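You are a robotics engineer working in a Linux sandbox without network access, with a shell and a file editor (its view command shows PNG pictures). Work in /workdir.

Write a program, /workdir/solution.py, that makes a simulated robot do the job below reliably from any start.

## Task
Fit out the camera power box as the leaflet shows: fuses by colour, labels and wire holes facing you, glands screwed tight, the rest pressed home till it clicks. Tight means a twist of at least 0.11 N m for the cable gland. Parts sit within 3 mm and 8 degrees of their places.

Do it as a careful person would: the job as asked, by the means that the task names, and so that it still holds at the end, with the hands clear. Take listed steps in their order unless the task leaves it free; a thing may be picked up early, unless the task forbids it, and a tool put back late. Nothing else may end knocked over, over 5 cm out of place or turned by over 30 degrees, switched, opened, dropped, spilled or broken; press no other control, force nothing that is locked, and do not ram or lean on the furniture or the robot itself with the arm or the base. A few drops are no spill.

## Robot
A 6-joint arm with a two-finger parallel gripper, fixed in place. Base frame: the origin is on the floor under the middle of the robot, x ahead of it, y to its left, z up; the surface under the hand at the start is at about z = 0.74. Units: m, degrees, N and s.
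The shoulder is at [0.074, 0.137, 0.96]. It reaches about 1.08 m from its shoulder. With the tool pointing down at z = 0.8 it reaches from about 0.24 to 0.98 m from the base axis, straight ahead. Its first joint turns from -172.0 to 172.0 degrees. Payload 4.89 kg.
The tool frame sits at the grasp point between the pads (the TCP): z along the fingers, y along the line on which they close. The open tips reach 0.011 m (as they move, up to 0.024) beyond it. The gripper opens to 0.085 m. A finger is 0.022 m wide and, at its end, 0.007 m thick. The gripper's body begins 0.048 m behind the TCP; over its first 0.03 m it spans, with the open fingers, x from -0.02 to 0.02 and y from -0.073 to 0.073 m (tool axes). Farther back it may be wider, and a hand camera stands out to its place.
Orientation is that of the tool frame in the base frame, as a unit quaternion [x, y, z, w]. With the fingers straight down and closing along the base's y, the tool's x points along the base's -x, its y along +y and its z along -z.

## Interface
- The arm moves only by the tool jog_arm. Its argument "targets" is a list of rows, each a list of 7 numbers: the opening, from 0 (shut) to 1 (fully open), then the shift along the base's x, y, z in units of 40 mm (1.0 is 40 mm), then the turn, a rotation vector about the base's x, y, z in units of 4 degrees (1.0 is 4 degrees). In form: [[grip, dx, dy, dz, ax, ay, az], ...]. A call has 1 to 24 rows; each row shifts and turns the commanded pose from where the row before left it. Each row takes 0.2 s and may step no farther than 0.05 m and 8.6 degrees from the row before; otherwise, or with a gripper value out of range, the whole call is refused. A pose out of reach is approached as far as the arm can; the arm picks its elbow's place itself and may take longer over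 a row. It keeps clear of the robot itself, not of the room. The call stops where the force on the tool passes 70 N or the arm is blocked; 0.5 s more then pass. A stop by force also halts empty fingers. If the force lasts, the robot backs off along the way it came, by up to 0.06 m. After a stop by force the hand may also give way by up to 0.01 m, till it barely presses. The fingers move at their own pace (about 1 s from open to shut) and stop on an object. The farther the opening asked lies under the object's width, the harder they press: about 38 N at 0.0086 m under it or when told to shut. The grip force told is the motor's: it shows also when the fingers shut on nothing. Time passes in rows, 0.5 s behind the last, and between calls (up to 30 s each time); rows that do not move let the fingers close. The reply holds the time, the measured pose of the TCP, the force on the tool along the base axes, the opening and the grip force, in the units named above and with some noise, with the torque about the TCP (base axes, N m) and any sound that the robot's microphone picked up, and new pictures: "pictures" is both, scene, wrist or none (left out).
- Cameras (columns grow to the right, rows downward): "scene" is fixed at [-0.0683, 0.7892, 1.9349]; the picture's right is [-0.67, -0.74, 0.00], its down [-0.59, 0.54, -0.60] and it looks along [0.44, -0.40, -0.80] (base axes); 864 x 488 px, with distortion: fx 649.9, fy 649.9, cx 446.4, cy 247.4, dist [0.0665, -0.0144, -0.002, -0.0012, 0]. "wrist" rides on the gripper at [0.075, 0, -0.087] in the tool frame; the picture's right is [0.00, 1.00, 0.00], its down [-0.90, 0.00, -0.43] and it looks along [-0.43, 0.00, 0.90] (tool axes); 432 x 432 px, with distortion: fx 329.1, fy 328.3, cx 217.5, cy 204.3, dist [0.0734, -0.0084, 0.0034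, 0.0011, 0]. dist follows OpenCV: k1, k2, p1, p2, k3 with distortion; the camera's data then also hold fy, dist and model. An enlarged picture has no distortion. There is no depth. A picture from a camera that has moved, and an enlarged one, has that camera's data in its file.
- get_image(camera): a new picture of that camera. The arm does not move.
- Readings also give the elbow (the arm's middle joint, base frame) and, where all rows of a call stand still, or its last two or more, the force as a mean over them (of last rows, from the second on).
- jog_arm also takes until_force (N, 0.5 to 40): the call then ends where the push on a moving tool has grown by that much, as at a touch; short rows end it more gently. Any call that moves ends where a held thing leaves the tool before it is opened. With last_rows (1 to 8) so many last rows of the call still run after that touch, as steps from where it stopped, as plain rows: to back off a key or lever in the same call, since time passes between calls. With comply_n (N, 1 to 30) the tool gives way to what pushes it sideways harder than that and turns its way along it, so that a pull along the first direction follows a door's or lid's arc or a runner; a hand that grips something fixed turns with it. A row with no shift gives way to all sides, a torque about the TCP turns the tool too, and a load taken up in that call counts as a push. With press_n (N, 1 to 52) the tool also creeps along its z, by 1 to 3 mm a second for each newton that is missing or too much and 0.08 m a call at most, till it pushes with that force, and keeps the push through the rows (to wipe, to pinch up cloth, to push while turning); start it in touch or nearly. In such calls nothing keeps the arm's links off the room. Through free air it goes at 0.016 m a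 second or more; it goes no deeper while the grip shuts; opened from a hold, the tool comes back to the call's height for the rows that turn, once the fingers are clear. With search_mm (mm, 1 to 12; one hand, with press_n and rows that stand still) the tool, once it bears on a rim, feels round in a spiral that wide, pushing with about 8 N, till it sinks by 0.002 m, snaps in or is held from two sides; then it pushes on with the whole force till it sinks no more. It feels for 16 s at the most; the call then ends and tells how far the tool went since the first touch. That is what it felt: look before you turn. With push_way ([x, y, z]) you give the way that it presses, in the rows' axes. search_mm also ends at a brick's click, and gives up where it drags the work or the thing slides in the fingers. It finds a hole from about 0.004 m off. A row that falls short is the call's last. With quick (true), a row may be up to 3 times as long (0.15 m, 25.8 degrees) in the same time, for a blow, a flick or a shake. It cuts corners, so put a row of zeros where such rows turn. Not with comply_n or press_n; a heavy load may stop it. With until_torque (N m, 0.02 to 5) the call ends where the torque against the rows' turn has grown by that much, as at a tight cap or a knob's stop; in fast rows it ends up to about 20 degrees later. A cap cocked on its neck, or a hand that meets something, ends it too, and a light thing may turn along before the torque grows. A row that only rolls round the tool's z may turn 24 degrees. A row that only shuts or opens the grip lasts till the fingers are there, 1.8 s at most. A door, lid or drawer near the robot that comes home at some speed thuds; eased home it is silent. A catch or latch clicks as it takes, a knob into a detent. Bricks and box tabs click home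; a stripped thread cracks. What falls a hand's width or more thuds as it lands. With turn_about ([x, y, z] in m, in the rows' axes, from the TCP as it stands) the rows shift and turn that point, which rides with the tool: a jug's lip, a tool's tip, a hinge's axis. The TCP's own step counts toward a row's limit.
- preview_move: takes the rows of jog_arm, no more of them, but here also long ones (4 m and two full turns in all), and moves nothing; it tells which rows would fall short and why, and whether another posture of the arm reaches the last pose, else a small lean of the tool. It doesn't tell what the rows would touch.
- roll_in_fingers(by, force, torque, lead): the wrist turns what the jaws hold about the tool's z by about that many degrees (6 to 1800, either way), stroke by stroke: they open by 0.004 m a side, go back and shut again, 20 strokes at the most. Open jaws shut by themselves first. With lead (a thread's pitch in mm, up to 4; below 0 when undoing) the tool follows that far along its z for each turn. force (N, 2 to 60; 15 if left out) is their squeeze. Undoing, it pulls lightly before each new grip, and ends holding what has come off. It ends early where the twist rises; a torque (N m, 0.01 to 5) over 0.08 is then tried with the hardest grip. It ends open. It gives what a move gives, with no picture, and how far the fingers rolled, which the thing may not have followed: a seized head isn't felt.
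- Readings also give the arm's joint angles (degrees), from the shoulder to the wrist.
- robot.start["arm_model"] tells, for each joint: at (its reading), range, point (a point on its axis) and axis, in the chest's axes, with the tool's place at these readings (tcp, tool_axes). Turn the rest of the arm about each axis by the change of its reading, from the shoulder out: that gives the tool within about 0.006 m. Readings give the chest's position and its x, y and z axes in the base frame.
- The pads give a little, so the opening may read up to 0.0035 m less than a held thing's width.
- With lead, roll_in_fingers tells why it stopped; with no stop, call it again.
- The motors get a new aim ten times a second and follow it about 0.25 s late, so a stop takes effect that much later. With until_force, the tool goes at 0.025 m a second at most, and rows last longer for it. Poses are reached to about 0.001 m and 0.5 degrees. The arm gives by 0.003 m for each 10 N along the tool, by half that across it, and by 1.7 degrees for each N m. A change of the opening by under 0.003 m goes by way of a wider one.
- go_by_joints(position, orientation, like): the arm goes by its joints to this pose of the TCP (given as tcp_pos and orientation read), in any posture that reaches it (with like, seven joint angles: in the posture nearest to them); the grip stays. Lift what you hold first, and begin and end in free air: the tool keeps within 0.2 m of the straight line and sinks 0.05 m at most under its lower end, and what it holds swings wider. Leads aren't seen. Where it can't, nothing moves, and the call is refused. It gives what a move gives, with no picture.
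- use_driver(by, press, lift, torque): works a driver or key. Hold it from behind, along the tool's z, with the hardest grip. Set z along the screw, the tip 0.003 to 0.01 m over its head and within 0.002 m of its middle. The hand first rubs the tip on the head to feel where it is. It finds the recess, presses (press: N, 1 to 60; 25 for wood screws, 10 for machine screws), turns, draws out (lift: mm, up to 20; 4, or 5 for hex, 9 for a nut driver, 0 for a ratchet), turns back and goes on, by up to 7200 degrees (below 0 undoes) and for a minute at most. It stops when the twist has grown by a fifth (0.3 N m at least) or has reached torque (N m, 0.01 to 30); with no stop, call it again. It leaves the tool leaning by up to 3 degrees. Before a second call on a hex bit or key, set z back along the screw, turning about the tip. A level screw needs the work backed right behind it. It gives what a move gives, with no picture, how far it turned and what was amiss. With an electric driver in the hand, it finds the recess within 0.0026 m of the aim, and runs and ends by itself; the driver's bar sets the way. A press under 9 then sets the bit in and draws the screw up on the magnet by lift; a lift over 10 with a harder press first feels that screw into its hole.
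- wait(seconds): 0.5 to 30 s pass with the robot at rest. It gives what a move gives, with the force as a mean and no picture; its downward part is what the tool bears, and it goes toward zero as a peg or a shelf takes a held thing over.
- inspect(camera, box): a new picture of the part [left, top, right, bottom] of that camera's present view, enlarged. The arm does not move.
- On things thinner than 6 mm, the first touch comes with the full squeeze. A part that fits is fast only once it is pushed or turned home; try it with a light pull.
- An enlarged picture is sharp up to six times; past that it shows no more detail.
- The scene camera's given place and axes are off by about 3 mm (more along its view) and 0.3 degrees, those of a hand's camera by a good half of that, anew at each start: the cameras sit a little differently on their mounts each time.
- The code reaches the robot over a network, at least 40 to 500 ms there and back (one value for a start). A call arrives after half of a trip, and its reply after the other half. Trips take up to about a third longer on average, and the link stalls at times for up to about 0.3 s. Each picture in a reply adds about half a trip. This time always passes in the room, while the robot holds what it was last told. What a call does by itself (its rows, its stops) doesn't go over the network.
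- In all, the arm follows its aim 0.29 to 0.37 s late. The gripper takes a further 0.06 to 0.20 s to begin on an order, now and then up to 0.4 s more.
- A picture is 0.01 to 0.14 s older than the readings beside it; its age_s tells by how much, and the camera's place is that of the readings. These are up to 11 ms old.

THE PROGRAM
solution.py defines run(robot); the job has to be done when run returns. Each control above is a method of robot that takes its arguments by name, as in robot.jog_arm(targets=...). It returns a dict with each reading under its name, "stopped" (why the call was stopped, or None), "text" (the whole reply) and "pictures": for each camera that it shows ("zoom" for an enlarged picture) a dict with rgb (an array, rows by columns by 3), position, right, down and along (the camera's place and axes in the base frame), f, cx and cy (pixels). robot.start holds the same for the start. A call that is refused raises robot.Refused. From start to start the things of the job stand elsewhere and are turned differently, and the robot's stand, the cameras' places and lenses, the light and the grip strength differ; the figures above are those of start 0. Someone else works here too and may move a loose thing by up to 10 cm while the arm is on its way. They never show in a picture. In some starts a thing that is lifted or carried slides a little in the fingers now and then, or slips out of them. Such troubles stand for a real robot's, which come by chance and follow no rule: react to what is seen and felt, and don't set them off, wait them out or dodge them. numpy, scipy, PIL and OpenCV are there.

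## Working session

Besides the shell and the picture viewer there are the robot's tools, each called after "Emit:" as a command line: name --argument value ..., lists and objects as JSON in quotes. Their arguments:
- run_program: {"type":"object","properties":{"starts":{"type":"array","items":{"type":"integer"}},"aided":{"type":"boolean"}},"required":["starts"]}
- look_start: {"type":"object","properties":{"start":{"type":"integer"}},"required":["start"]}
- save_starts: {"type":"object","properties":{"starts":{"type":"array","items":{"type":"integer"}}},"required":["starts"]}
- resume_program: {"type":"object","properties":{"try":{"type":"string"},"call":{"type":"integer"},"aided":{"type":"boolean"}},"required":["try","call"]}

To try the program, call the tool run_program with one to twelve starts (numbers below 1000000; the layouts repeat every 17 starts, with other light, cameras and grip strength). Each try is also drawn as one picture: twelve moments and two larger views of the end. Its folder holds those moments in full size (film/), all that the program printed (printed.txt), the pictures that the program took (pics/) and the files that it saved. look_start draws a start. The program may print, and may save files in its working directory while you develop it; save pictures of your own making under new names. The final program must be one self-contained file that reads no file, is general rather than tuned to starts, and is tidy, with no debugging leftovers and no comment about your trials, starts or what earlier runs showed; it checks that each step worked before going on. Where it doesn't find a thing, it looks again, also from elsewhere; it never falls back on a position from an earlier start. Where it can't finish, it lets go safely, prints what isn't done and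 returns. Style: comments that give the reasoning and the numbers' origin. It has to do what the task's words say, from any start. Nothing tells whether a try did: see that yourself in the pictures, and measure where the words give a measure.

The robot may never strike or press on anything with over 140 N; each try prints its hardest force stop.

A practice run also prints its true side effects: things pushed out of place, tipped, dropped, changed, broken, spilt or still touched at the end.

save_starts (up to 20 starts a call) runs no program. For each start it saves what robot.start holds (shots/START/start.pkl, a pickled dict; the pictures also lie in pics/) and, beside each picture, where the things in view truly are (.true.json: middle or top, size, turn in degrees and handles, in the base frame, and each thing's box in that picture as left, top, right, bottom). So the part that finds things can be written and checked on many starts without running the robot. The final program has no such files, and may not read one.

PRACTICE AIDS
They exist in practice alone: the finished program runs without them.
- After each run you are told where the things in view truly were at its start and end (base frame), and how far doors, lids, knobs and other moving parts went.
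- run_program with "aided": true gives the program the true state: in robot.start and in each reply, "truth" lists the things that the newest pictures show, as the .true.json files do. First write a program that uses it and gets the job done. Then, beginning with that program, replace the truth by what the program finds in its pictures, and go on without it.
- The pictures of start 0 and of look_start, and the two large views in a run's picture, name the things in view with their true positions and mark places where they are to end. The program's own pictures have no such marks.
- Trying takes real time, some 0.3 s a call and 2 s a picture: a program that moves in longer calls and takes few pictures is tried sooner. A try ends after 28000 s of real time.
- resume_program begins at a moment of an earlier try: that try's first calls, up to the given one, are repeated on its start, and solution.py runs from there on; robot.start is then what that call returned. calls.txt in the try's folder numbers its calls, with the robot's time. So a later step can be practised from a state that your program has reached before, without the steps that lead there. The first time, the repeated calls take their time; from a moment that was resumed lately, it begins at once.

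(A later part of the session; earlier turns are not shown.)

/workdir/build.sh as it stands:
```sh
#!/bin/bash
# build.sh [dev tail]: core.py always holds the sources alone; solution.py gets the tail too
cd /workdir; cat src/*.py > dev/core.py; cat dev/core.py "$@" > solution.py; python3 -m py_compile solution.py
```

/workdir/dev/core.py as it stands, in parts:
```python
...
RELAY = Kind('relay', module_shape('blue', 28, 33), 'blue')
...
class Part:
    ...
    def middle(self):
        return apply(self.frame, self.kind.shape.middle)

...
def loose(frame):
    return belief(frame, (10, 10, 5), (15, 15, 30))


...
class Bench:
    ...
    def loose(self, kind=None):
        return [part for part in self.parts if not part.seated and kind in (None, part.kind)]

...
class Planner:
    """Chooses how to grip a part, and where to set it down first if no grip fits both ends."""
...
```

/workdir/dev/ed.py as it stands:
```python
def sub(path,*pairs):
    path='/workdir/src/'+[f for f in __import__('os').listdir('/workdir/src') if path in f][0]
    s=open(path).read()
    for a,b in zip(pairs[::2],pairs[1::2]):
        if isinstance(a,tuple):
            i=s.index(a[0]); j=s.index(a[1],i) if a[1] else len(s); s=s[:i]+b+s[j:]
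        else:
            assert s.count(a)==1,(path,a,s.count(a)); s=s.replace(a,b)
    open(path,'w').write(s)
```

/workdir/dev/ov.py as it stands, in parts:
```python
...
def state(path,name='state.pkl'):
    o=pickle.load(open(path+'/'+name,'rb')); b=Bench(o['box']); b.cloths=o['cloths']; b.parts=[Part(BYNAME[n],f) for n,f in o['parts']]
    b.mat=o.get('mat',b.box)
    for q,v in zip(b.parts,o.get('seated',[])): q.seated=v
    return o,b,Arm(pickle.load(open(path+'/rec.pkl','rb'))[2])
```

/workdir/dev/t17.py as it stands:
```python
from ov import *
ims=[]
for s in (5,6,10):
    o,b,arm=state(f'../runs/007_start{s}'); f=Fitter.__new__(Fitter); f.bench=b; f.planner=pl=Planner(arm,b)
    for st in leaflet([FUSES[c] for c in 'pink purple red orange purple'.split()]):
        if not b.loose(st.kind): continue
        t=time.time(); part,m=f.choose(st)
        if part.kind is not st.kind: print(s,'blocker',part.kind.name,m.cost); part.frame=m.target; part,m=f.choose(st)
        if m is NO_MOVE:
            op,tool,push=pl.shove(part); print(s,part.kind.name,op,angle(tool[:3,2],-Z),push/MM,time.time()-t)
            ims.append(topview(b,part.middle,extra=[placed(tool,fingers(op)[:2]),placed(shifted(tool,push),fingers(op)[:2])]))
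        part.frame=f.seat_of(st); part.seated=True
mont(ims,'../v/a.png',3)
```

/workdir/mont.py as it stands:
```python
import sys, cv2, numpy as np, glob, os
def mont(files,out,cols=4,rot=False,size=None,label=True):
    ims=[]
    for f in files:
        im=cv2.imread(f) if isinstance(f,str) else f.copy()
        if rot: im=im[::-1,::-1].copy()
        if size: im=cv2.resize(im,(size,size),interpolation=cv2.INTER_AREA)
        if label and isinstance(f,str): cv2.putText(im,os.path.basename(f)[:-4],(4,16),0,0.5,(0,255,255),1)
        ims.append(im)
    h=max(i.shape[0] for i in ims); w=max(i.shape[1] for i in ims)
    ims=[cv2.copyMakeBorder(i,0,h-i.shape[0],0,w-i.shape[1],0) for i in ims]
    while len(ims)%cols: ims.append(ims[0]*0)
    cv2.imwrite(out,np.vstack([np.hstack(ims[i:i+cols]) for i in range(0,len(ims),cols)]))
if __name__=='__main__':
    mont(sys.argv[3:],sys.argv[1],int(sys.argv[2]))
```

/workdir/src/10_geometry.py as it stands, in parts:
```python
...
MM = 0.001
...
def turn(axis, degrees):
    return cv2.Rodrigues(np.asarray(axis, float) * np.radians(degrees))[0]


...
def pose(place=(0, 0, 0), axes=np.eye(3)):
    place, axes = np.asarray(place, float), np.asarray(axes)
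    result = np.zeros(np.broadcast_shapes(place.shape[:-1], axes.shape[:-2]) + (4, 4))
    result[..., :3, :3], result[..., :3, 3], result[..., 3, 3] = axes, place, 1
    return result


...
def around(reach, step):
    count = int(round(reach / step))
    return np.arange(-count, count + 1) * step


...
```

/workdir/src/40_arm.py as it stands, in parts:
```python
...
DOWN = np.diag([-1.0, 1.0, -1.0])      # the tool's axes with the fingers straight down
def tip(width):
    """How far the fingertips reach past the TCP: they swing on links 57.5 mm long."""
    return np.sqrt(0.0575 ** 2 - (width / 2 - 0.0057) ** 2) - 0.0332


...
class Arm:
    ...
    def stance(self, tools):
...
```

View /workdir/v/a.png

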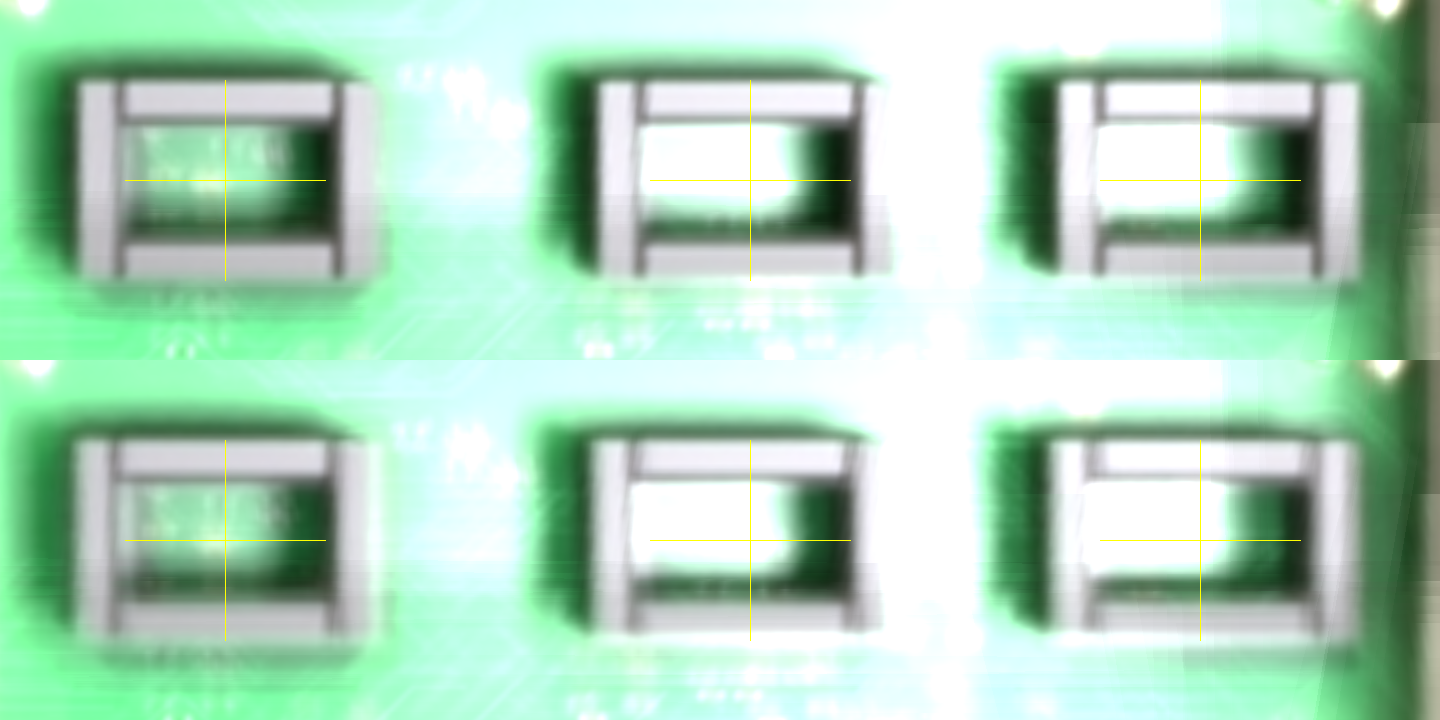

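```bash
cd /workdir/dev && export OMP_NUM_THREADS=1 OPENBLAS_NUM_THREADS=1 && cat > t15.py <<'EOF'
from ov import *
o,b,arm=state('../runs/007_start6'); pl=Planner(arm,b)
part=max(b.loose(RELAY),key=lambda p:p.middle[0]); print(part.middle*1e3,arm.base*1e3)
for tilt in (32,40,48,56,62):
    out=[]
    for yaw in range(10,81,10):
        A=turn(Z,yaw)@turn(Y,-tilt)@DOWN; t=pose(part.middle-Z*0.008-A[:,2]*tip(.05),A); s=arm.stance(t); out.append((np.hypot(s[1],s[2])*1e3,np.degrees(s[3]),np.degrees(s[5])))
    print(tilt,np.array(out).T.round())
EOF
python3 t15.py
```

```text
[778.06 783.89 756.58] [ 60.    0.2 960. ]
32 [[859. 846. 837. 831. 830. 832. 838. 848.]
 [ 27.  30.  31.  32.  32.  30.  27.  24.]
 [ 30.  20.  10.   0. -10. -20. -30. -40.]]
40 [[845. 830. 819. 812. 810. 812. 819. 831.]
 [ 34.  37.  39.  40.  39.  38.  34.  30.]
 [ 29.  19.   9.   0.  -9. -18. -28. -39.]]
48 [[837. 821. 808. 800. 797. 800. 807. 820.]
 [ 42.  45.  47.  48.  47.  45.  42.  37.]
 [ 26.  17.   8.   0.  -8. -17. -26. -36.]]
56 [[837. 818. 804. 794. 791. 794. 803. 816.]
 [ 50.  53.  55.  56.  55.  53.  50.  44.]
 [ 23.  15.   7.   0.  -7. -14. -23. -33.]]
62 [[841. 821. 805. 795. 792. 796. 805. 819.]
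 [ 56.  59.  61.  62.  61.  60.  56.  51.]
 [ 20.  13.   6.   0.  -6. -12. -20. -29.]]
```

```bash
cd /workdir && python3 - <<'EOF'
import sys; sys.path.insert(0,'/workdir/dev')
from ed import sub
sub('60_','''            np.arange(0, 360, 15), around(48, 16), (90, -90), around(6 * MM, 6 * MM),
            (18 * MM, 32 * MM)), 5)''','''            np.arange(0, 360, 7.5), (0, -25, 25, -42, 42, -53, 53), (90, -90),
            around(6 * MM, 6 * MM), (18 * MM, 32 * MM)), 5)''')
EOF
./build.sh dev/devlog.py; cd dev; export OMP_NUM_THREADS=1 OPENBLAS_NUM_THREADS=1; python3 t17.py
```

```text
5 blocker surge guard 3.3800419623500084
Traceback (most recent call last):
  File "/workdir/dev/t17.py", line 10, in <module>
    op,tool,push=pl.shove(part); print(s,part.kind.name,op,angle(tool[:3,2],-Z),push/MM,time.time()-t)
                 ~~~~~~~~^^^^^^
  File "/workdir/dev/core.py", line 1626, in shove
    raise Setback(f'the fingers cannot get at the {kind.name}')
core.Setback: the fingers cannot get at the relay
```

View /workdir/v/a.png

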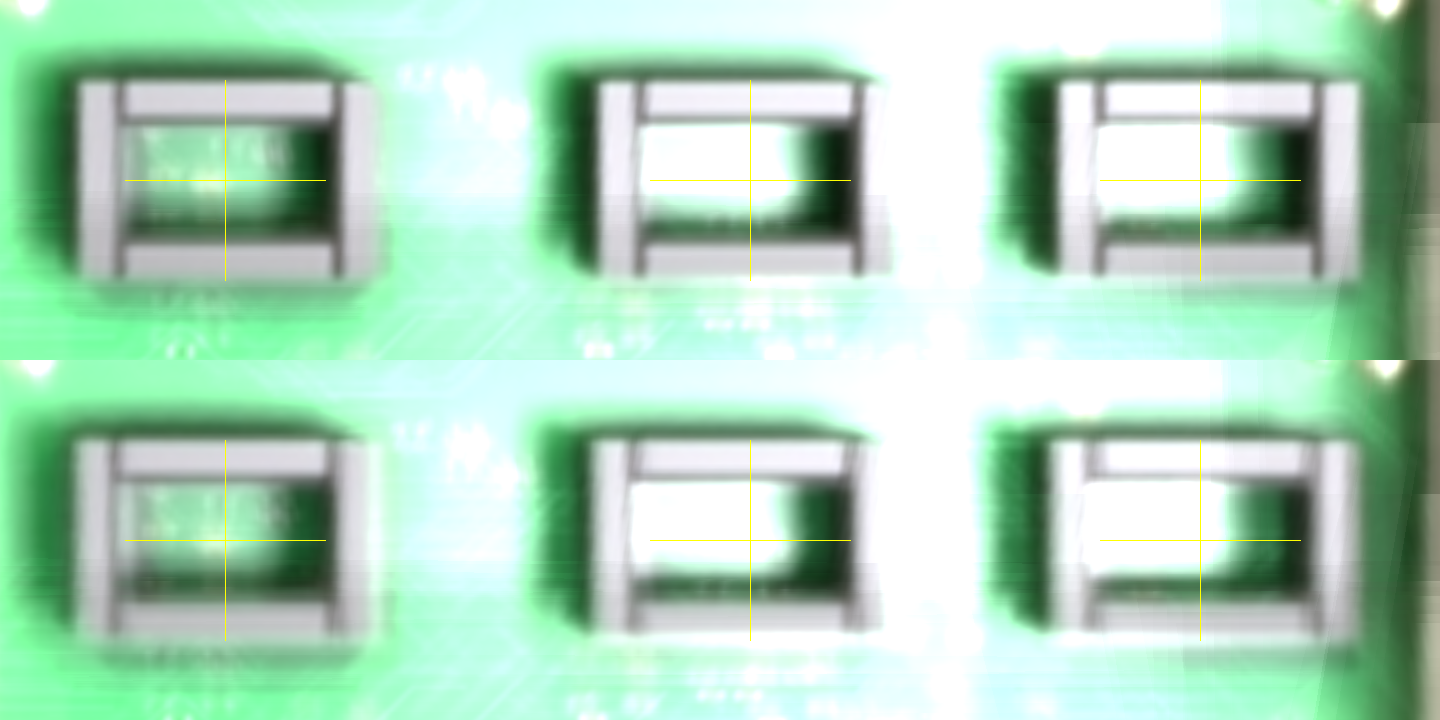

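```bash
cd /workdir; ls; wc -l src/*; cat build.sh; cat src/10_* src/20_* src/25_*
```

```text
__pycache__
build.sh
dev
mont.py
pics
runs
shots
solution.py
src
start0
v
  160 src/10_geometry.py
  207 src/20_shapes.py
   74 src/25_kinds.py
  219 src/30_view.py
   49 src/35_fit.py
  144 src/37_find.py
  185 src/40_arm.py
   61 src/45_bench.py
  100 src/50_pilot.py
  193 src/55_scout.py
  237 src/60_plan.py
  145 src/70_handle.py
  179 src/80_job.py
 1953 total
#!/bin/bash
# build.sh [dev tail]: core.py always holds the sources alone; solution.py gets the tail too
cd /workdir; cat src/*.py > dev/core.py; cat dev/core.py "$@" > solution.py; python3 -m py_compile solution.py
"""Fits out the camera power box in the leaflet's order.

The hand camera is first calibrated on the labels of the circuit board, which
also gives the box's place. Each part is then found by its colour, measured by
fitting a small solid model to close pictures, gripped, measured again in the
fingers and pressed or screwed home. A part that lies badly is set down in a
better pose first. Lengths are metres, or millimetres where MM follows; a pose
is a 4 x 4 matrix in the base frame.
"""
from collections import Counter, namedtuple
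from contextlib import suppress
from functools import lru_cache

import cv2
import numpy as np
from scipy.optimize import least_squares
from scipy.spatial import ConvexHull
from scipy.spatial.transform import Rotation, Slerp

MM = 0.001
X, Y, Z = np.eye(3)


def log(*a): pass


class Setback(Exception):
    """A step did not work; the caller looks again and retries."""


# ---------------------------------------------------------------- geometry

def unit(v):
    return v / np.maximum(np.linalg.norm(v, axis=-1, keepdims=True), 1e-12)


def dot(a, b):
    return np.einsum('...i,...i->...', a, b)


def cross(a, b):
    return a[..., [1, 2, 0]] * b[..., [2, 0, 1]] - a[..., [2, 0, 1]] * b[..., [1, 2, 0]]


def turn(axis, degrees):
    return cv2.Rodrigues(np.asarray(axis, float) * np.radians(degrees))[0]


def turn_between(a, b):
    """The rotation vector (degrees, base axes) that takes pose a's axes to b's."""
    return np.degrees(Rotation.from_matrix(b[:3, :3] @ a[:3, :3].T).as_rotvec())


def angle(a, b):
    return np.degrees(np.arccos(np.clip(dot(unit(a), unit(b)), -1, 1)))


def pose(place=(0, 0, 0), axes=np.eye(3)):
    place, axes = np.asarray(place, float), np.asarray(axes)
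    result = np.zeros(np.broadcast_shapes(place.shape[:-1], axes.shape[:-2]) + (4, 4))
    result[..., :3, :3], result[..., :3, 3], result[..., 3, 3] = axes, place, 1
    return result


def shifted(frame, by):
    return pose(frame[..., :3, 3] + by, frame[..., :3, :3])


def turned_about(point, rotation):
    return pose(point - rotation @ point, rotation)


def inverse(frame):
    return np.linalg.inv(frame)


def apply(frame, points):
    return np.asarray(points) @ frame[:3, :3].T + frame[:3, 3]


def grid(*steps):
    """All combinations of the given values, one a row."""
    return np.stack(np.meshgrid(*steps, indexing='ij'), -1).reshape(-1, len(steps))


def around(reach, step):
    count = int(round(reach / step))
    return np.arange(-count, count + 1) * step


def cuboids(*spans):
    """Cuboids from (x0, x1, y0, y1, z0, z1) in mm. Rows: middle, three axes, half sizes."""
    ends = np.array(spans, float).reshape(-1, 3, 2) * MM
    result = np.zeros((len(ends), 5, 3))
    result[:, 0], result[:, 1:4] = ends.mean(2), np.eye(3)
    result[:, 4] = abs(ends[..., 1] - ends[..., 0]) / 2
    return result


def span(x, y, length, width, z0, z1):
    return x - length / 2, x + length / 2, y - width / 2, y + width / 2, z0, z1


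def placed(frames, boxes):
    """The cuboids at one pose, or at each of many."""
    result = np.empty(frames.shape[:-2] + boxes.shape)
    result[..., :4, :] = boxes[:, :4] @ np.swapaxes(frames[..., None, :3, :3], -1, -2)
    result[..., 0, :] += frames[..., None, :3, 3]
    result[..., 4, :] = boxes[:, 4]
    return result


def extent(boxes):
    """Half sizes along the base's axes."""
    return (abs(boxes[..., 1:4, :]) * boxes[..., 4, :, None]).sum(-2)


def bottom_of(boxes):
    return (boxes[..., 0, 2] - extent(boxes)[..., 2]).min(-1)


def clearance(groups, obstacles, enough=6 * MM):
    """Each group of cuboids' least gap to the obstacles, by the separating axis test."""
    result = np.full(len(groups), enough)
    if not len(groups) or not len(obstacles):
        return result
    boxes = groups.reshape(-1, 5, 3)
    reach, size = extent(boxes) + enough, extent(obstacles)
    near = np.ones((len(boxes), len(obstacles)), bool)
    for k in range(3):
        near &= abs(boxes[:, 0, k, None] - obstacles[:, 0, k]) < reach[:, k, None] + size[:, k]
    i, j = np.nonzero(near)

    def gap(a, b, axes):
        along = np.swapaxes(axes, 1, 2)
        room = (abs((a[:, :1] - b[:, :1]) @ along) - a[:, 4:] @ abs(a[:, 1:4] @ along)
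                - b[:, 4:] @ abs(b[:, 1:4] @ along))[:, 0]
        return np.where(dot(axes, axes) > 0.5, room, -1).max(1)

    a, b = boxes[i], obstacles[j]
    by_faces = gap(a, b, np.concatenate([a[:, 1:4], b[:, 1:4]], 1))
    close = by_faces < enough
    a, b = a[close], b[close]
    by_edges = gap(a, b, unit(cross(a[:, 1:4, None], b[:, None, 1:4]).reshape(-1, 9, 3)))
    np.minimum.at(result, i[close] // groups.shape[1], np.maximum(by_faces[close], by_edges))
    return result


def behind(points, eye, boxes):
    """Which points the cuboids hide from the eye."""
    if not len(boxes) or not len(points):
        return np.zeros(len(points), bool)
    axes = np.swapaxes(boxes[:, 1:4], 1, 2)
    start = (points - boxes[:, :1]) @ axes
    way = (eye - points) @ axes + 1e-12
    one, other = (-boxes[:, 4:] - start) / way, (boxes[:, 4:] - start) / way
    enter, leave = np.minimum(one, other).max(2), np.maximum(one, other).min(2)
    return ((enter < leave) & (leave > 0.004) & (enter < 1)).any(0)


# ------------------------------------------------------------------ shapes

class Shape:
    """Convex solids and painted patches (given in mm), kept as sample points.

    An edge sample holds its place, its direction, the normals of its two faces,
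    the radius that rounds it and whether it shows only as an outline. A face
    sample holds its place, its normal and its paint.
    """

    def __init__(self, step):
        self.step = step * MM
        self.edges, self.faces = np.zeros((0, 14)), np.zeros((0, 6))
        self.paints = np.zeros(0, str)
        self.solids, self.corners, self.boxes = [], np.zeros((0, 3)), cuboids()
        self.middle, self.radius = np.zeros(3), 0.0

    def block(self, limits, paint, rounding=0.0):
        x0, x1, y0, y1, z0, z1 = np.array(limits) + rounding * np.array([1, -1] * 3)
        outline = [(x0, y0), (x1, y0), (x1, y1), (x0, y1)]
        return self._solid([[(x, y, z) for x, y in outline] for z in (z0, z1)], paint, rounding)

    def lathe(self, profile, paint, at=(0, 0), sides=24):
        """A solid of revolution from (radius, height) pairs, bottom first."""
        return self._solid([circle(*at, z, r, sides) for r, z in profile], paint, 0.0)

    def patch(self, outline, normal, paint):
        outline = np.array(outline, float) * MM
        if cross(outline[1] - outline[0], outline[2] - outline[1]) @ normal < 0:
            outline = outline[::-1]
        places = self.faces[:, :3]
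        self._keep_faces((abs((places - outline[0]) @ normal) > 0.2 * MM)
                         | (self._inset(places, outline, normal) < -0.4 * MM))
        self._face(outline, normal, paint, 0.0)
        for a, b in zip(outline, np.roll(outline, -1, 0)):
            self._edge(a, b, normal, normal, 0.0, False)
        return self

    def _solid(self, rings, paint, rounding):
        rings, rounding = np.array(rings, float) * MM, rounding * MM
        after = np.roll(rings, -1, 1)
        sides = unit(cross(after[:-1] - rings[:-1], rings[1:] - rings[:-1]))
        for level, k in np.ndindex(rings.shape[:2]):
            top = level == len(sides)
            self._edge(rings[level, k], after[level, k], sides[level - 1, k] if level else -Z,
                       Z if top else sides[level, k], rounding, False)
            if not top:
                self._edge(rings[level, k], rings[level + 1, k], sides[level, k - 1],
                           sides[level, k], rounding, rings.shape[1] > 6)
                self._face(np.array([rings[level, k], after[level, k], after[level + 1, k],
                                     rings[level + 1, k]]), sides[level, k], paint, rounding)
        self._face(rings[-1], Z, paint, rounding)
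        self._face(rings[0][::-1], -Z, paint, rounding)
        points = rings.reshape(-1, 3)
        self.solids.append(np.unique(ConvexHull(points).equations.round(7), axis=0)
                           - [0, 0, 0, rounding])
        points = points + np.sign(points - points.mean(0)) * rounding
        self.corners = np.vstack([self.corners, points])
        self.boxes = np.vstack([self.boxes, cuboids(np.c_[points.min(0), points.max(0)] / MM)])
        self.middle = (self.corners.min(0) + self.corners.max(0)) / 2
        self.radius = np.linalg.norm(self.corners - self.middle, axis=1).max()
        return self

    def _edge(self, a, b, normal, other, rounding, smooth):
        count = max(1, round(np.linalg.norm(b - a) / self.step))
        rest = [*unit(b - a), *normal, *other, rounding, smooth]
        self.edges = np.vstack([self.edges] + [[*(a + (b - a) * (k + 0.5) / count), *rest]
                                               for k in range(count)])

    def _face(self, outline, normal, paint, rounding):
        middle, along = outline.mean(0), unit(outline[1] - outline[0])
        steps = around(np.linalg.norm(outline - middle, axis=1).max(), 1.2 * self.step)
        places = middle + grid(steps, steps) @ np.array([along, cross(normal, along)])
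        places = places[self._inset(places, outline, normal) > 0.4 * MM] + rounding * normal
        self.faces = np.vstack([self.faces, np.c_[places, np.tile(normal, (len(places), 1))]])
        self.paints = np.r_[self.paints, np.full(len(places), paint)]

    def _keep_faces(self, keep):
        self.faces, self.paints = self.faces[keep], self.paints[keep]

    @staticmethod
    def _inset(places, outline, normal):
        inward = unit(cross(normal, np.roll(outline, -1, 0) - outline))
        return (places @ inward.T - dot(outline, inward)).min(1, initial=1.0)

    def _hidden(self, points, eye):
        """Which points the shape itself hides; a ray may graze a solid by 1.5 mm."""
        hidden, way = np.zeros(len(points), bool), unit(eye - points)
        for planes in self.solids:
            rate = way @ planes[:, :3].T + 1e-12
            meet = -(points @ planes[:, :3].T + planes[:, 3] + 0.1 * MM) / rate
            enter = np.where(rate < 0, meet, 0).max(1)
            hidden |= np.where(rate > 0, meet, 1).min(1) - enter > 1.5 * MM
        return hidden

    def seen_edges(self, eye):
        """Edge points seen from the eye, their sideways normals, and which are outline."""
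        e = self.edges
        sight = unit(eye - e[:, :3])
        one, other = dot(sight, e[:, 6:9]), dot(sight, e[:, 9:12])
        outline = one * other <= 0
        # A crease beside a face seen nearly edge on merges with the outline.
        seen = outline | ((np.minimum(one, other) > 0.12) & (e[:, 13] == 0))
        e, sight, outline = e[seen], sight[seen], outline[seen]
        bisector, sideways = unit(e[:, 6:9] + e[:, 9:12]), unit(cross(e[:, 3:6], sight))
        sideways[dot(sideways, bisector) < 0] *= -1
        points = e[:, :3] + e[:, 12:13] * np.where(outline[:, None], sideways, bisector)
        seen = ~self._hidden(points, eye)
        clear = outline | (dot(e[:, 6:9], e[:, 9:12]) > 0.999)
        return points[seen], sideways[seen], clear[seen]

    def seen_faces(self, eye):
        """Face points seen from the eye, their paints, and how squarely each is seen."""
        facing = dot(unit(eye - self.faces[:, :3]), self.faces[:, 3:])
        seen = np.flatnonzero(facing > 0.15)
        seen = seen[~self._hidden(self.faces[seen, :3], eye)]
        return self.faces[seen, :3], self.paints[seen], facing[seen]


def circle(x, y, z, radius, sides=24):
    a = np.arange(sides) * 2 * np.pi / sides
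    return np.c_[x + radius * np.cos(a), y + radius * np.sin(a), np.full(sides, z)]


def level_patch(x, y, length, width, z):
    x0, x1, y0, y1 = span(x, y, length, width, z, z)[:4]
    return [(x0, y0, z), (x1, y0, z), (x1, y1, z), (x0, y1, z)]


def front_patch(x, y, width, z0, z1):
    return [(x, y - width / 2, z0), (x, y + width / 2, z0),
            (x, y + width / 2, z1), (x, y - width / 2, z1)]


# The parts' sizes are triangulated from close pictures. Each part's frame is the
# one that it has in the box: origin under its middle, z up, its front facing -x.

def fuse_shape(colour):
    shape = Shape(1.0).block(span(0, 0, 19.1, 5.0, 6.5, 18.8), colour, 0.5)
    for x in (-4.65, 4.65):
        shape.block(span(x, 0, 5.2, 0.7, 0, 6.5), 'other')
    return shape


def terminal_shape():
    shape = Shape(1.0).block(span(0, 0, 14, 15.2, 6.8, 22.6), 'green', 0.5)
    shape.block(span(0, 0, 6.7, 14, 0, 6.8), 'green', 0.5)
    for y in (-5.1, 0, 5.1):
        shape.patch(front_patch(-7, y, 3.4, 10.8, 16), -X, 'other')     # wire holes
        shape.patch(circle(1.5, y, 22.6, 1.7, 8), Z, 'other')           # screws
    return shape


def module_shape(colour, width, height):
    shape = Shape(1.5).block(span(0, 0, 20, width, 6.8, height), colour, 1.0)
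    shape.block(span(0, 0, 10.5, 19.5, 0, 6.8), 'black')
    return shape.patch(front_patch(-10, 0, width - 5.5, height - 15.3, height - 3), -X, 'other')


def gland_shape():
    shape = Shape(1.5).lathe([(11, 13), (11, 28.5), (8.5, 31)], 'black')
    shape.lathe([(13.5, 7), (13.5, 13)], 'black', sides=6)
    shape.lathe([(7.5, 0), (7.5, 7)], 'black')
    return shape.patch(circle(0, 0, 31, 4.1, 16), Z, 'other')


def battery_shape():
    shape = Shape(3.0).block(span(0, 0, 97, 43, 0, 52), 'black')
    for x, paint in ((POST, 'red'), (-POST, 'other')):
        shape.patch(level_patch(x, 0, 24, 26, 52), Z, paint)
        shape.lathe([(2.5, 52), (2.5, 59.5)], 'any', (x, 0), 8)
    return shape


def cap_shape(colour):
    shape = Shape(1.0).lathe([(7.5, 0), (7.5, 13.4), (6, 15)], colour)
    return shape.patch(circle(0, 0, 0, 3, 12), -Z, 'any')               # the bore


def cover_shape():
    shape = Shape(3.0).block(span(0, 0, 30, 133, 0, 28), 'any')   # only its top shows a tint
    return shape.patch(level_patch(0, 0, 30, 133, 28), Z, 'clear')


# The box's frame: origin under its middle on the mat, x to its back, y to the
# left. Its sizes (mm) are triangulated like those of the parts.
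POST = 33.0                                   # battery posts, from its middle
BOARD_TOP = 9.3
COLUMNS = (0, 27, 54, 81, 108)                # y of the five channels
LABEL_X, FUSE_X, TERMINAL_X, MODULE_X = -35.0, -12.0, -58.0, 42.0
SURGE_Y, RELAY_YS = 7.0, (59.0, 105.0)
BOSS_X, BOSS_YS, BOSS_TOP = -64.2, (-105.8, -55.8), 21.5
TRAY = (29.8, -81.2)
BOARD = span(-10, 54, 152, 150, 3, BOARD_TOP)
MAT = span(-10, 0, 300, 760, -8, 0)
FUSE_HOLDERS = [(-95.0, 194.0 + 38 * k) for k in range(5)]


def board_marks():
    """The labels of the circuit board: flat and sharp, so good to calibrate on."""
    shape = Shape(2.0)
    for y in COLUMNS:
        shape.patch(level_patch(LABEL_X, y, 11, 21, BOARD_TOP), Z, 'other')
        shape.patch(level_patch(-74.0, y, 6, 21, BOARD_TOP), Z, 'other')
    return shape


# ------------------------------------------------------------------- parts

SQUARE_TURNS = Rotation.create_group('O').as_matrix().round()


class Kind:
    """A sort of part: its shape, its main paint, and how many turns about z leave it the same."""

    def __init__(self, name, shape, paint, folds=1):
        self.name, self.shape, self.paint, self.folds = name, shape, paint, folds
        self.body = shape.boxes[0]
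        self.round, self.large = folds > 2, shape.radius > 0.05
        # Turns that leave the body's outline nearly as it is; the details must decide.
        alike = abs(abs(SQUARE_TURNS) @ self.body[4] - self.body[4]).max(1) < 1.3 * MM
        self.lookalikes = [turned_about(self.body[0], r) for r in SQUARE_TURNS[alike]
                           if r[2, 2] > 0 or name != 'fuse cover']
        # The orientations that the search tries; large parts can only rest on a face.
        ups = grid(*[around(1 if self.large else 2, 1)] * 3)
        ups = ups[(ups[:, 0] >= 0) & (ups.any(1)) & ((ups[:, 1] == 0) | (not self.round))]
        if self.large:
            ups = np.array([Z]) if name == 'fuse cover' else np.eye(3)
        ups = np.unique(unit(ups).round(6), axis=0)
        self.orientations = np.array([
            [turn(Z, yaw) @ righting(up) for yaw in range(0, 360, 5 if self.large else 15)]
            for up in ups])
        self.square = abs(ups).max(1) > 0.99

    def apart(self, frame, other):
        """By how many degrees two poses of the part differ."""
        if self.round:
            return angle(frame[:3, 2], other[:3, 2])
        return min(np.linalg.norm(turn_between(frame, other @ pose(axes=turn(Z, a))))
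                   for a in range(0, 360, 360 // self.folds))


def righting(direction):
    """The least rotation that makes the direction point up."""
    axis = cross(direction, Z)
    return turn(unit(axis) if np.linalg.norm(axis) > 1e-6 else X, angle(direction, Z))


FUSES = {colour: Kind(f'{colour} fuse', fuse_shape(colour), colour, 2)
         for colour in ('purple', 'pink', 'red', 'orange')}
GLAND = Kind('gland', gland_shape(), 'black', 6)
COVER = Kind('fuse cover', cover_shape(), 'clear', 2)
TERMINAL = Kind('terminal block', terminal_shape(), 'green')
RELAY = Kind('relay', module_shape('blue', 28, 33), 'blue')
SURGE = Kind('surge guard', module_shape('yellow', 34, 43), 'yellow')
BATTERY = Kind('battery', battery_shape(), 'black')
RED_CAP, GREY_CAP = (Kind(f'{colour} cap', cap_shape(colour), colour, 12)
                     for colour in ('red', 'grey'))


# What lies on the bench; the tall parts come first, since they may hide the others.
STOCK = {BATTERY: 1, SURGE: 1, RELAY: 2, GLAND: 2, COVER: 1, TERMINAL: 5, RED_CAP: 1, GREY_CAP: 1}


class Part:
    def __init__(self, kind, frame):
        self.kind, self.frame, self.seated = kind, frame, False

    @property
    def middle(self):
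        return apply(self.frame, self.kind.shape.middle)

    @property
    def corners(self):
        return apply(self.frame, self.kind.shape.corners)

    @property
    def boxes(self):
        return placed(self.frame, self.kind.shape.boxes)
```

```bash
cd /workdir; cat src/40_* src/45_* 
```

```text
# ---------------------------------------------------------------- the robot

OPEN = 0.085
DOWN = np.diag([-1.0, 1.0, -1.0])      # the tool's axes with the fingers straight down


def tip(width):
    """How far the fingertips reach past the TCP: they swing on links 57.5 mm long."""
    return np.sqrt(0.0575 ** 2 - (width / 2 - 0.0057) ** 2) - 0.0332


def fingers(width, inner=None):
    """Both fingers as cuboids in the tool frame, swept from an inner width to this one."""
    a, b, t = (width if inner is None else inner) / 2 / MM, width / 2 / MM, tip(width) / MM
    # The pad, the finger that tapers behind it, and the linkage.
    parts = [(11, a, b + 7.5, t - 38, t), (8, a + 6, b + 17, t - 17, t - 5),
             (9, a + 6, b + 24, t - 30, t - 17), (14, a + 3, b + 33, t - 42, t - 30),
             (20, a + 1, max(b + 33, 66), -100, t - 42)]
    return cuboids(*[(-x, x, side * y0, side * y1, z0, z1)
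                     for x, y0, y1, z0, z1 in parts for side in (-1, 1)])


# Palm, housing, camera, the block opposite it, and the wrist, each with a few mm to spare.
HAND_BODY = cuboids((-21, 21, -42, 42, -80, -48), (-40, 40, -42, 42, -190, -78),
                    (35, 104, -20, 20, -123, -76), (-64, -35, -20, 20, -122, -70),
                    (-50, 50, -50, 50, -305, -190))


class Arm:
    """Kinematics of the six joints, in the posture that the arm starts in.

    A pose is also told as a 'stance': the base's turn, the first wrist joint's
    distance and height, the wrist's pitch, and the last two joints' angles.
    Every pose on the straight way between two stances can be reached.
    """

    def __init__(self, start):
        model, chest = start['arm_model'], np.array(start['chest position'])
        points, sideways = np.array(model['point']), np.array(model['axis'][1])
        tcp, along = np.array(model['tcp']), np.array(model['axis'][6])
        # The wrist's centre is where the last two axes meet.
        self.hand = (tcp - points[5]) @ along
        centre = tcp - self.hand * along
        links = np.diff([*points[[1, 3, 4]], centre], axis=0)
        links -= np.outer(links @ sideways, sideways)
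        self.upper, self.fore, self.wrist = np.linalg.norm(links, axis=1)
        self.base = chest + points[0]
        self.offset = (centre - points[0]) @ sideways

    def stance(self, tools):
        along = tools[..., :3, 2]
        centre = tools[..., :3, 3] - self.hand * along - self.base
        distance = np.maximum(np.hypot(centre[..., 0], centre[..., 1]), self.offset)
        swing = np.arctan2(centre[..., 1], centre[..., 0]) - np.arcsin(self.offset / distance)
        ahead, left = self._plane(swing)
        link = unit(cross(along, left))
        joint = centre - self.wrist * link
        roll = np.arctan2(-dot(tools[..., :3, 0], cross(along, link)), -dot(tools[..., :3, 0], link))
        return np.stack([swing, dot(joint, ahead), joint[..., 2],
                         np.arctan2(link[..., 2], dot(link, ahead)),
                         np.arcsin(np.clip(dot(along, left), -1, 1)), roll], -1)

    @staticmethod
    def _plane(swing):
        c, s = np.cos(swing)[..., None], np.sin(swing)[..., None]
        return c * X + s * Y, c * Y - s * X

    def _wrist(self, stances):
        ahead, left = self._plane(stances[..., 0])
        link = np.cos(stances[..., 3:4]) * ahead + np.sin(stances[..., 3:4]) * Z
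        joint = self.base + stances[..., 1:2] * ahead + self.offset * left + stances[..., 2:3] * Z
        return pose(joint, np.stack([link, left, cross(link, left)], -1))

    def tool(self, stances):
        link, left, up, joint = np.moveaxis(self._wrist(stances)[..., :3, :], -1, 0)
        lean, roll = stances[..., 4:5], stances[..., 5:6]
        along = np.sin(lean) * left - np.cos(lean) * up
        x = -np.cos(roll) * link - np.sin(roll) * cross(along, link)
        return pose(joint + self.wrist * link + self.hand * along,
                    np.stack([x, cross(along, x), along], -1))

    def reaches(self, tools, spare=0.0):
        """Within the joints' ranges, and short of the stretched elbow; spare 1 keeps further in."""
        swing, distance, height, pitch, lean, roll = np.moveaxis(self.stance(tools), -1, 0)
        return ((np.hypot(distance, height) < self.upper + self.fore - (5 + 7 * spare) * MM)
                & (distance > 0.16) & (abs(swing) < 2.4) & (abs(pitch) < 1.4) & (abs(lean) < 1.2)
                & (abs(roll) < np.radians(169 - 7 * spare)))

    def bodies(self, tools, hand):
        """The hand's cuboids and, last, the two wrist housings, at each of the tool's poses."""
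        housings = cuboids((-65, 60, -55, 55, -55, 55), (-55, 55, -190, -50, -55, 55))
        return np.concatenate([placed(tools, np.vstack([hand, HAND_BODY])),
                               placed(self._wrist(self.stance(tools)), housings)], -3)


class Hand:
    """Moves the tool and takes its pictures."""

    def __init__(self, robot):
        self.robot, self.arm = robot, Arm(robot.start)
        self.sounds = ''
        self._take(robot.start)
        self.opening = self.width
        self.correction, self.white = np.eye(4), 160
        self.lens = View(robot.get_image(camera='wrist')['pictures']['wrist'])
        self.mount = inverse(self.tool) @ self.lens.frame

    def _take(self, reply):
        self.reply, self.width = reply, reply['width']
        self.tool = pose(reply['tcp_pos'], Rotation.from_quat(reply['orientation']).as_matrix())
        self.force = np.array(reply.get('mean force', reply['force']))
        self.sounds += str(reply.get('heard', ''))
        return reply

    @property
    def clicked(self):
        """Whether something has snapped home, and not popped out again."""
        return self.sounds.rfind('snap') > self.sounds.rfind('pop')

    @property
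    def holding(self):
        return self.width > self.opening + 2.5 * MM

    def call(self, control, **arguments):
        try:
            return self._take(getattr(self.robot, control)(**arguments))
        except self.robot.Refused as refusal:
            raise Setback(f'the robot refused a move: {refusal}') from None

    def row(self, shift=(0, 0, 0), degrees=(0, 0, 0)):
        return [float(v) for v in (np.clip(self.opening / OPEN, 0, 1), *np.divide(shift, 0.04),
                                   *np.divide(degrees, 4))]

    def jog(self, rows, **options):
        for first in range(0, len(rows), 24):
            reply = self.call('jog_arm', targets=rows[first:first + 24], **options)
            if reply['stopped'] or 'out of reach' in reply['text']:
                return False
        return True

    def follow(self, tools, stride=0.045, **options):
        """Goes through the poses, counted from the measured one; False if it was stopped."""
        rows, last = [], self.tool
        for tool in tools:
            shift, degrees = tool[:3, 3] - last[:3, 3], turn_between(last, tool)
            count = int(max(np.linalg.norm(shift) / stride, np.linalg.norm(degrees) / 8.5)) + 1
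            rows += [self.row(shift / count, degrees / count)] * count
            last = tool
        # Two still rows let the arm come to rest, and make the force reading a mean.
        return self.jog(rows + [self.row()] * 2, **options)

    def settle(self, tool):
        """The arm stops up to 4 mm off its aim but reads true, so the rest is made up.

        The joints' play is worth 0.5 mm at the tool; full corrections would rattle in it.
        """
        for share in (0.9, 0.6, 0.6, 0.6):
            error = tool[:3, 3] - self.tool[:3, 3]
            if np.linalg.norm(error) < 0.55 * MM:
                break
            self.follow([shifted(self.tool, share * error)])

    def grip(self, opening):
        self.opening = np.clip(opening, 0, OPEN)
        self.jog([self.row()])

    def look(self, point=None, radius=None, window=None):
        """An enlarged picture of a ball round a point, or of a window of the camera's view."""
        if window is None:
            self.lens.frame = self.tool @ self.mount @ self.correction
            full = self.lens.size.min()
            half = np.clip(radius / self.lens.pixel_size(point), full / 12, full / 2)
            middle = np.clip(self.lens.project(point), half, self.lens.size - half)
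            window = [*(middle - half), *(middle + half)]
        reply = self.robot.inspect(camera='wrist', box=[int(round(v)) for v in window])
        hand = placed(self.tool, np.vstack([fingers(self.width + 3 * MM), HAND_BODY[:1]]))
        return View(reply['pictures']['zoom'], self.correction, hand, self.white)

    def aimed(self, point, distance, axes, pixel=(216, 130)):
        """The tool's pose that shows the point at a pixel, by default above the fingers."""
        camera = self.mount @ self.correction
        sight = unit(np.r_[(pixel - self.lens.centre) / self.lens.focal, 1])
        return pose(point - axes @ apply(camera, sight * distance), axes)


# ---------------------------------------------------------------- the bench

def frame_of(x, y, length, width, wall, top):
    """Four walls round an opening."""
    return ([span(x + side * (length - wall) / 2, y, wall, width, 0, top) for side in (-1, 1)]
            + [span(x, y + side * (width - wall) / 2, length, wall, 0, top) for side in (-1, 1)])


TABLE = (-225, 575, -615, 610, -50, MAT[4])
BOX = span(0, 0, 200, 270, 0, 30)
WALLS = cuboids(*frame_of(0, 0, 200, 270, 3, BOX[5]))
# The holders on the mat: for fuses, terminal blocks, modules and glands.
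HOLDERS = ([span(x, y, 22, 8, 0, 8.5) for x, y in FUSE_HOLDERS]
           + [span(-35, y, 13, 20, 0, 8.5) for _, y in FUSE_HOLDERS]
           + [span(30, y, 18, 28, 0, 8.5) for y in (205, 270, 335)]
           + [span(10, y, *size, 0, 8.5) for y in (-290, -340) for size in ((24, 14), (14, 24))])
# The room's walls, the next table, and the space that the leaning leaflet may take up.
SURROUNDINGS = [(-900, 900, -700, -612, -50, 1500), (570, 700, -900, 900, -50, 1500),
                (-400, 575, 610, 1200, -50, 20), (255, 500, -290, 250, -8, 120),
                (290, 500, -290, 250, 0, 320)]
FURNITURE = cuboids(TABLE, MAT, *HOLDERS, *SURROUNDINGS)
CASE = np.vstack([WALLS, cuboids(
    span(0, 0, 200, 270, 0, 3), BOARD, *frame_of(*TRAY, 103.4, 50, 2.5, 24.4),
    span(FUSE_X, COLUMNS[2], 24, 128, 0, 13.3),
    *[span(FUSE_X, y, 21.4, 7.5, 0, 21.2) for y in COLUMNS],
    *[span(TERMINAL_X, y, 10.3, 17.5, 0, 17.3) for y in COLUMNS],
    *[span(MODULE_X, y, 20, 30, 0, 17) for y in (SURGE_Y, *RELAY_YS)],
    *[span(BOSS_X, y, 26, 26, 0, BOSS_TOP) for y in BOSS_YS])])
STAND = cuboids((-200, 200, -220, 220, 0, 1060))    # the robot's own, in the base frame
CEILING = 75                                        # the caps end 73 mm up; the hand travels above
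AIRSPACE = cuboids(*SURROUNDINGS, (-500, 600, -700, 900, -50, CEILING))


class Bench:
    """What is known of the box's place and of the parts.

    The box stands loose; the mat's frame is the one that the box was first found in.
    """

    def __init__(self, box):
        self.box, self.mat, self.parts, self.cloths = box, box, [], cuboids()

    def point(self, x, y, z):
        return apply(self.box, np.array([x, y, z]) * MM)

    def ground(self, points):
        """The height of the mat or the table under each point."""
        return self.mat[2, 3] + np.where(within(MAT, self.mat, points), 0, MAT[4] * MM)

    def obstacles(self, *but):
        """The table first, the mat second, then everything else."""
        return np.vstack([placed(self.mat, FURNITURE), placed(self.box, CASE), STAND]
                         + [part.boxes for part in self.parts if part not in but])

    def loose(self, kind=None):
        return [part for part in self.parts if not part.seated and kind in (None, part.kind)]

    def travel_obstacles(self):
        return np.vstack([placed(self.mat, AIRSPACE), STAND])
```

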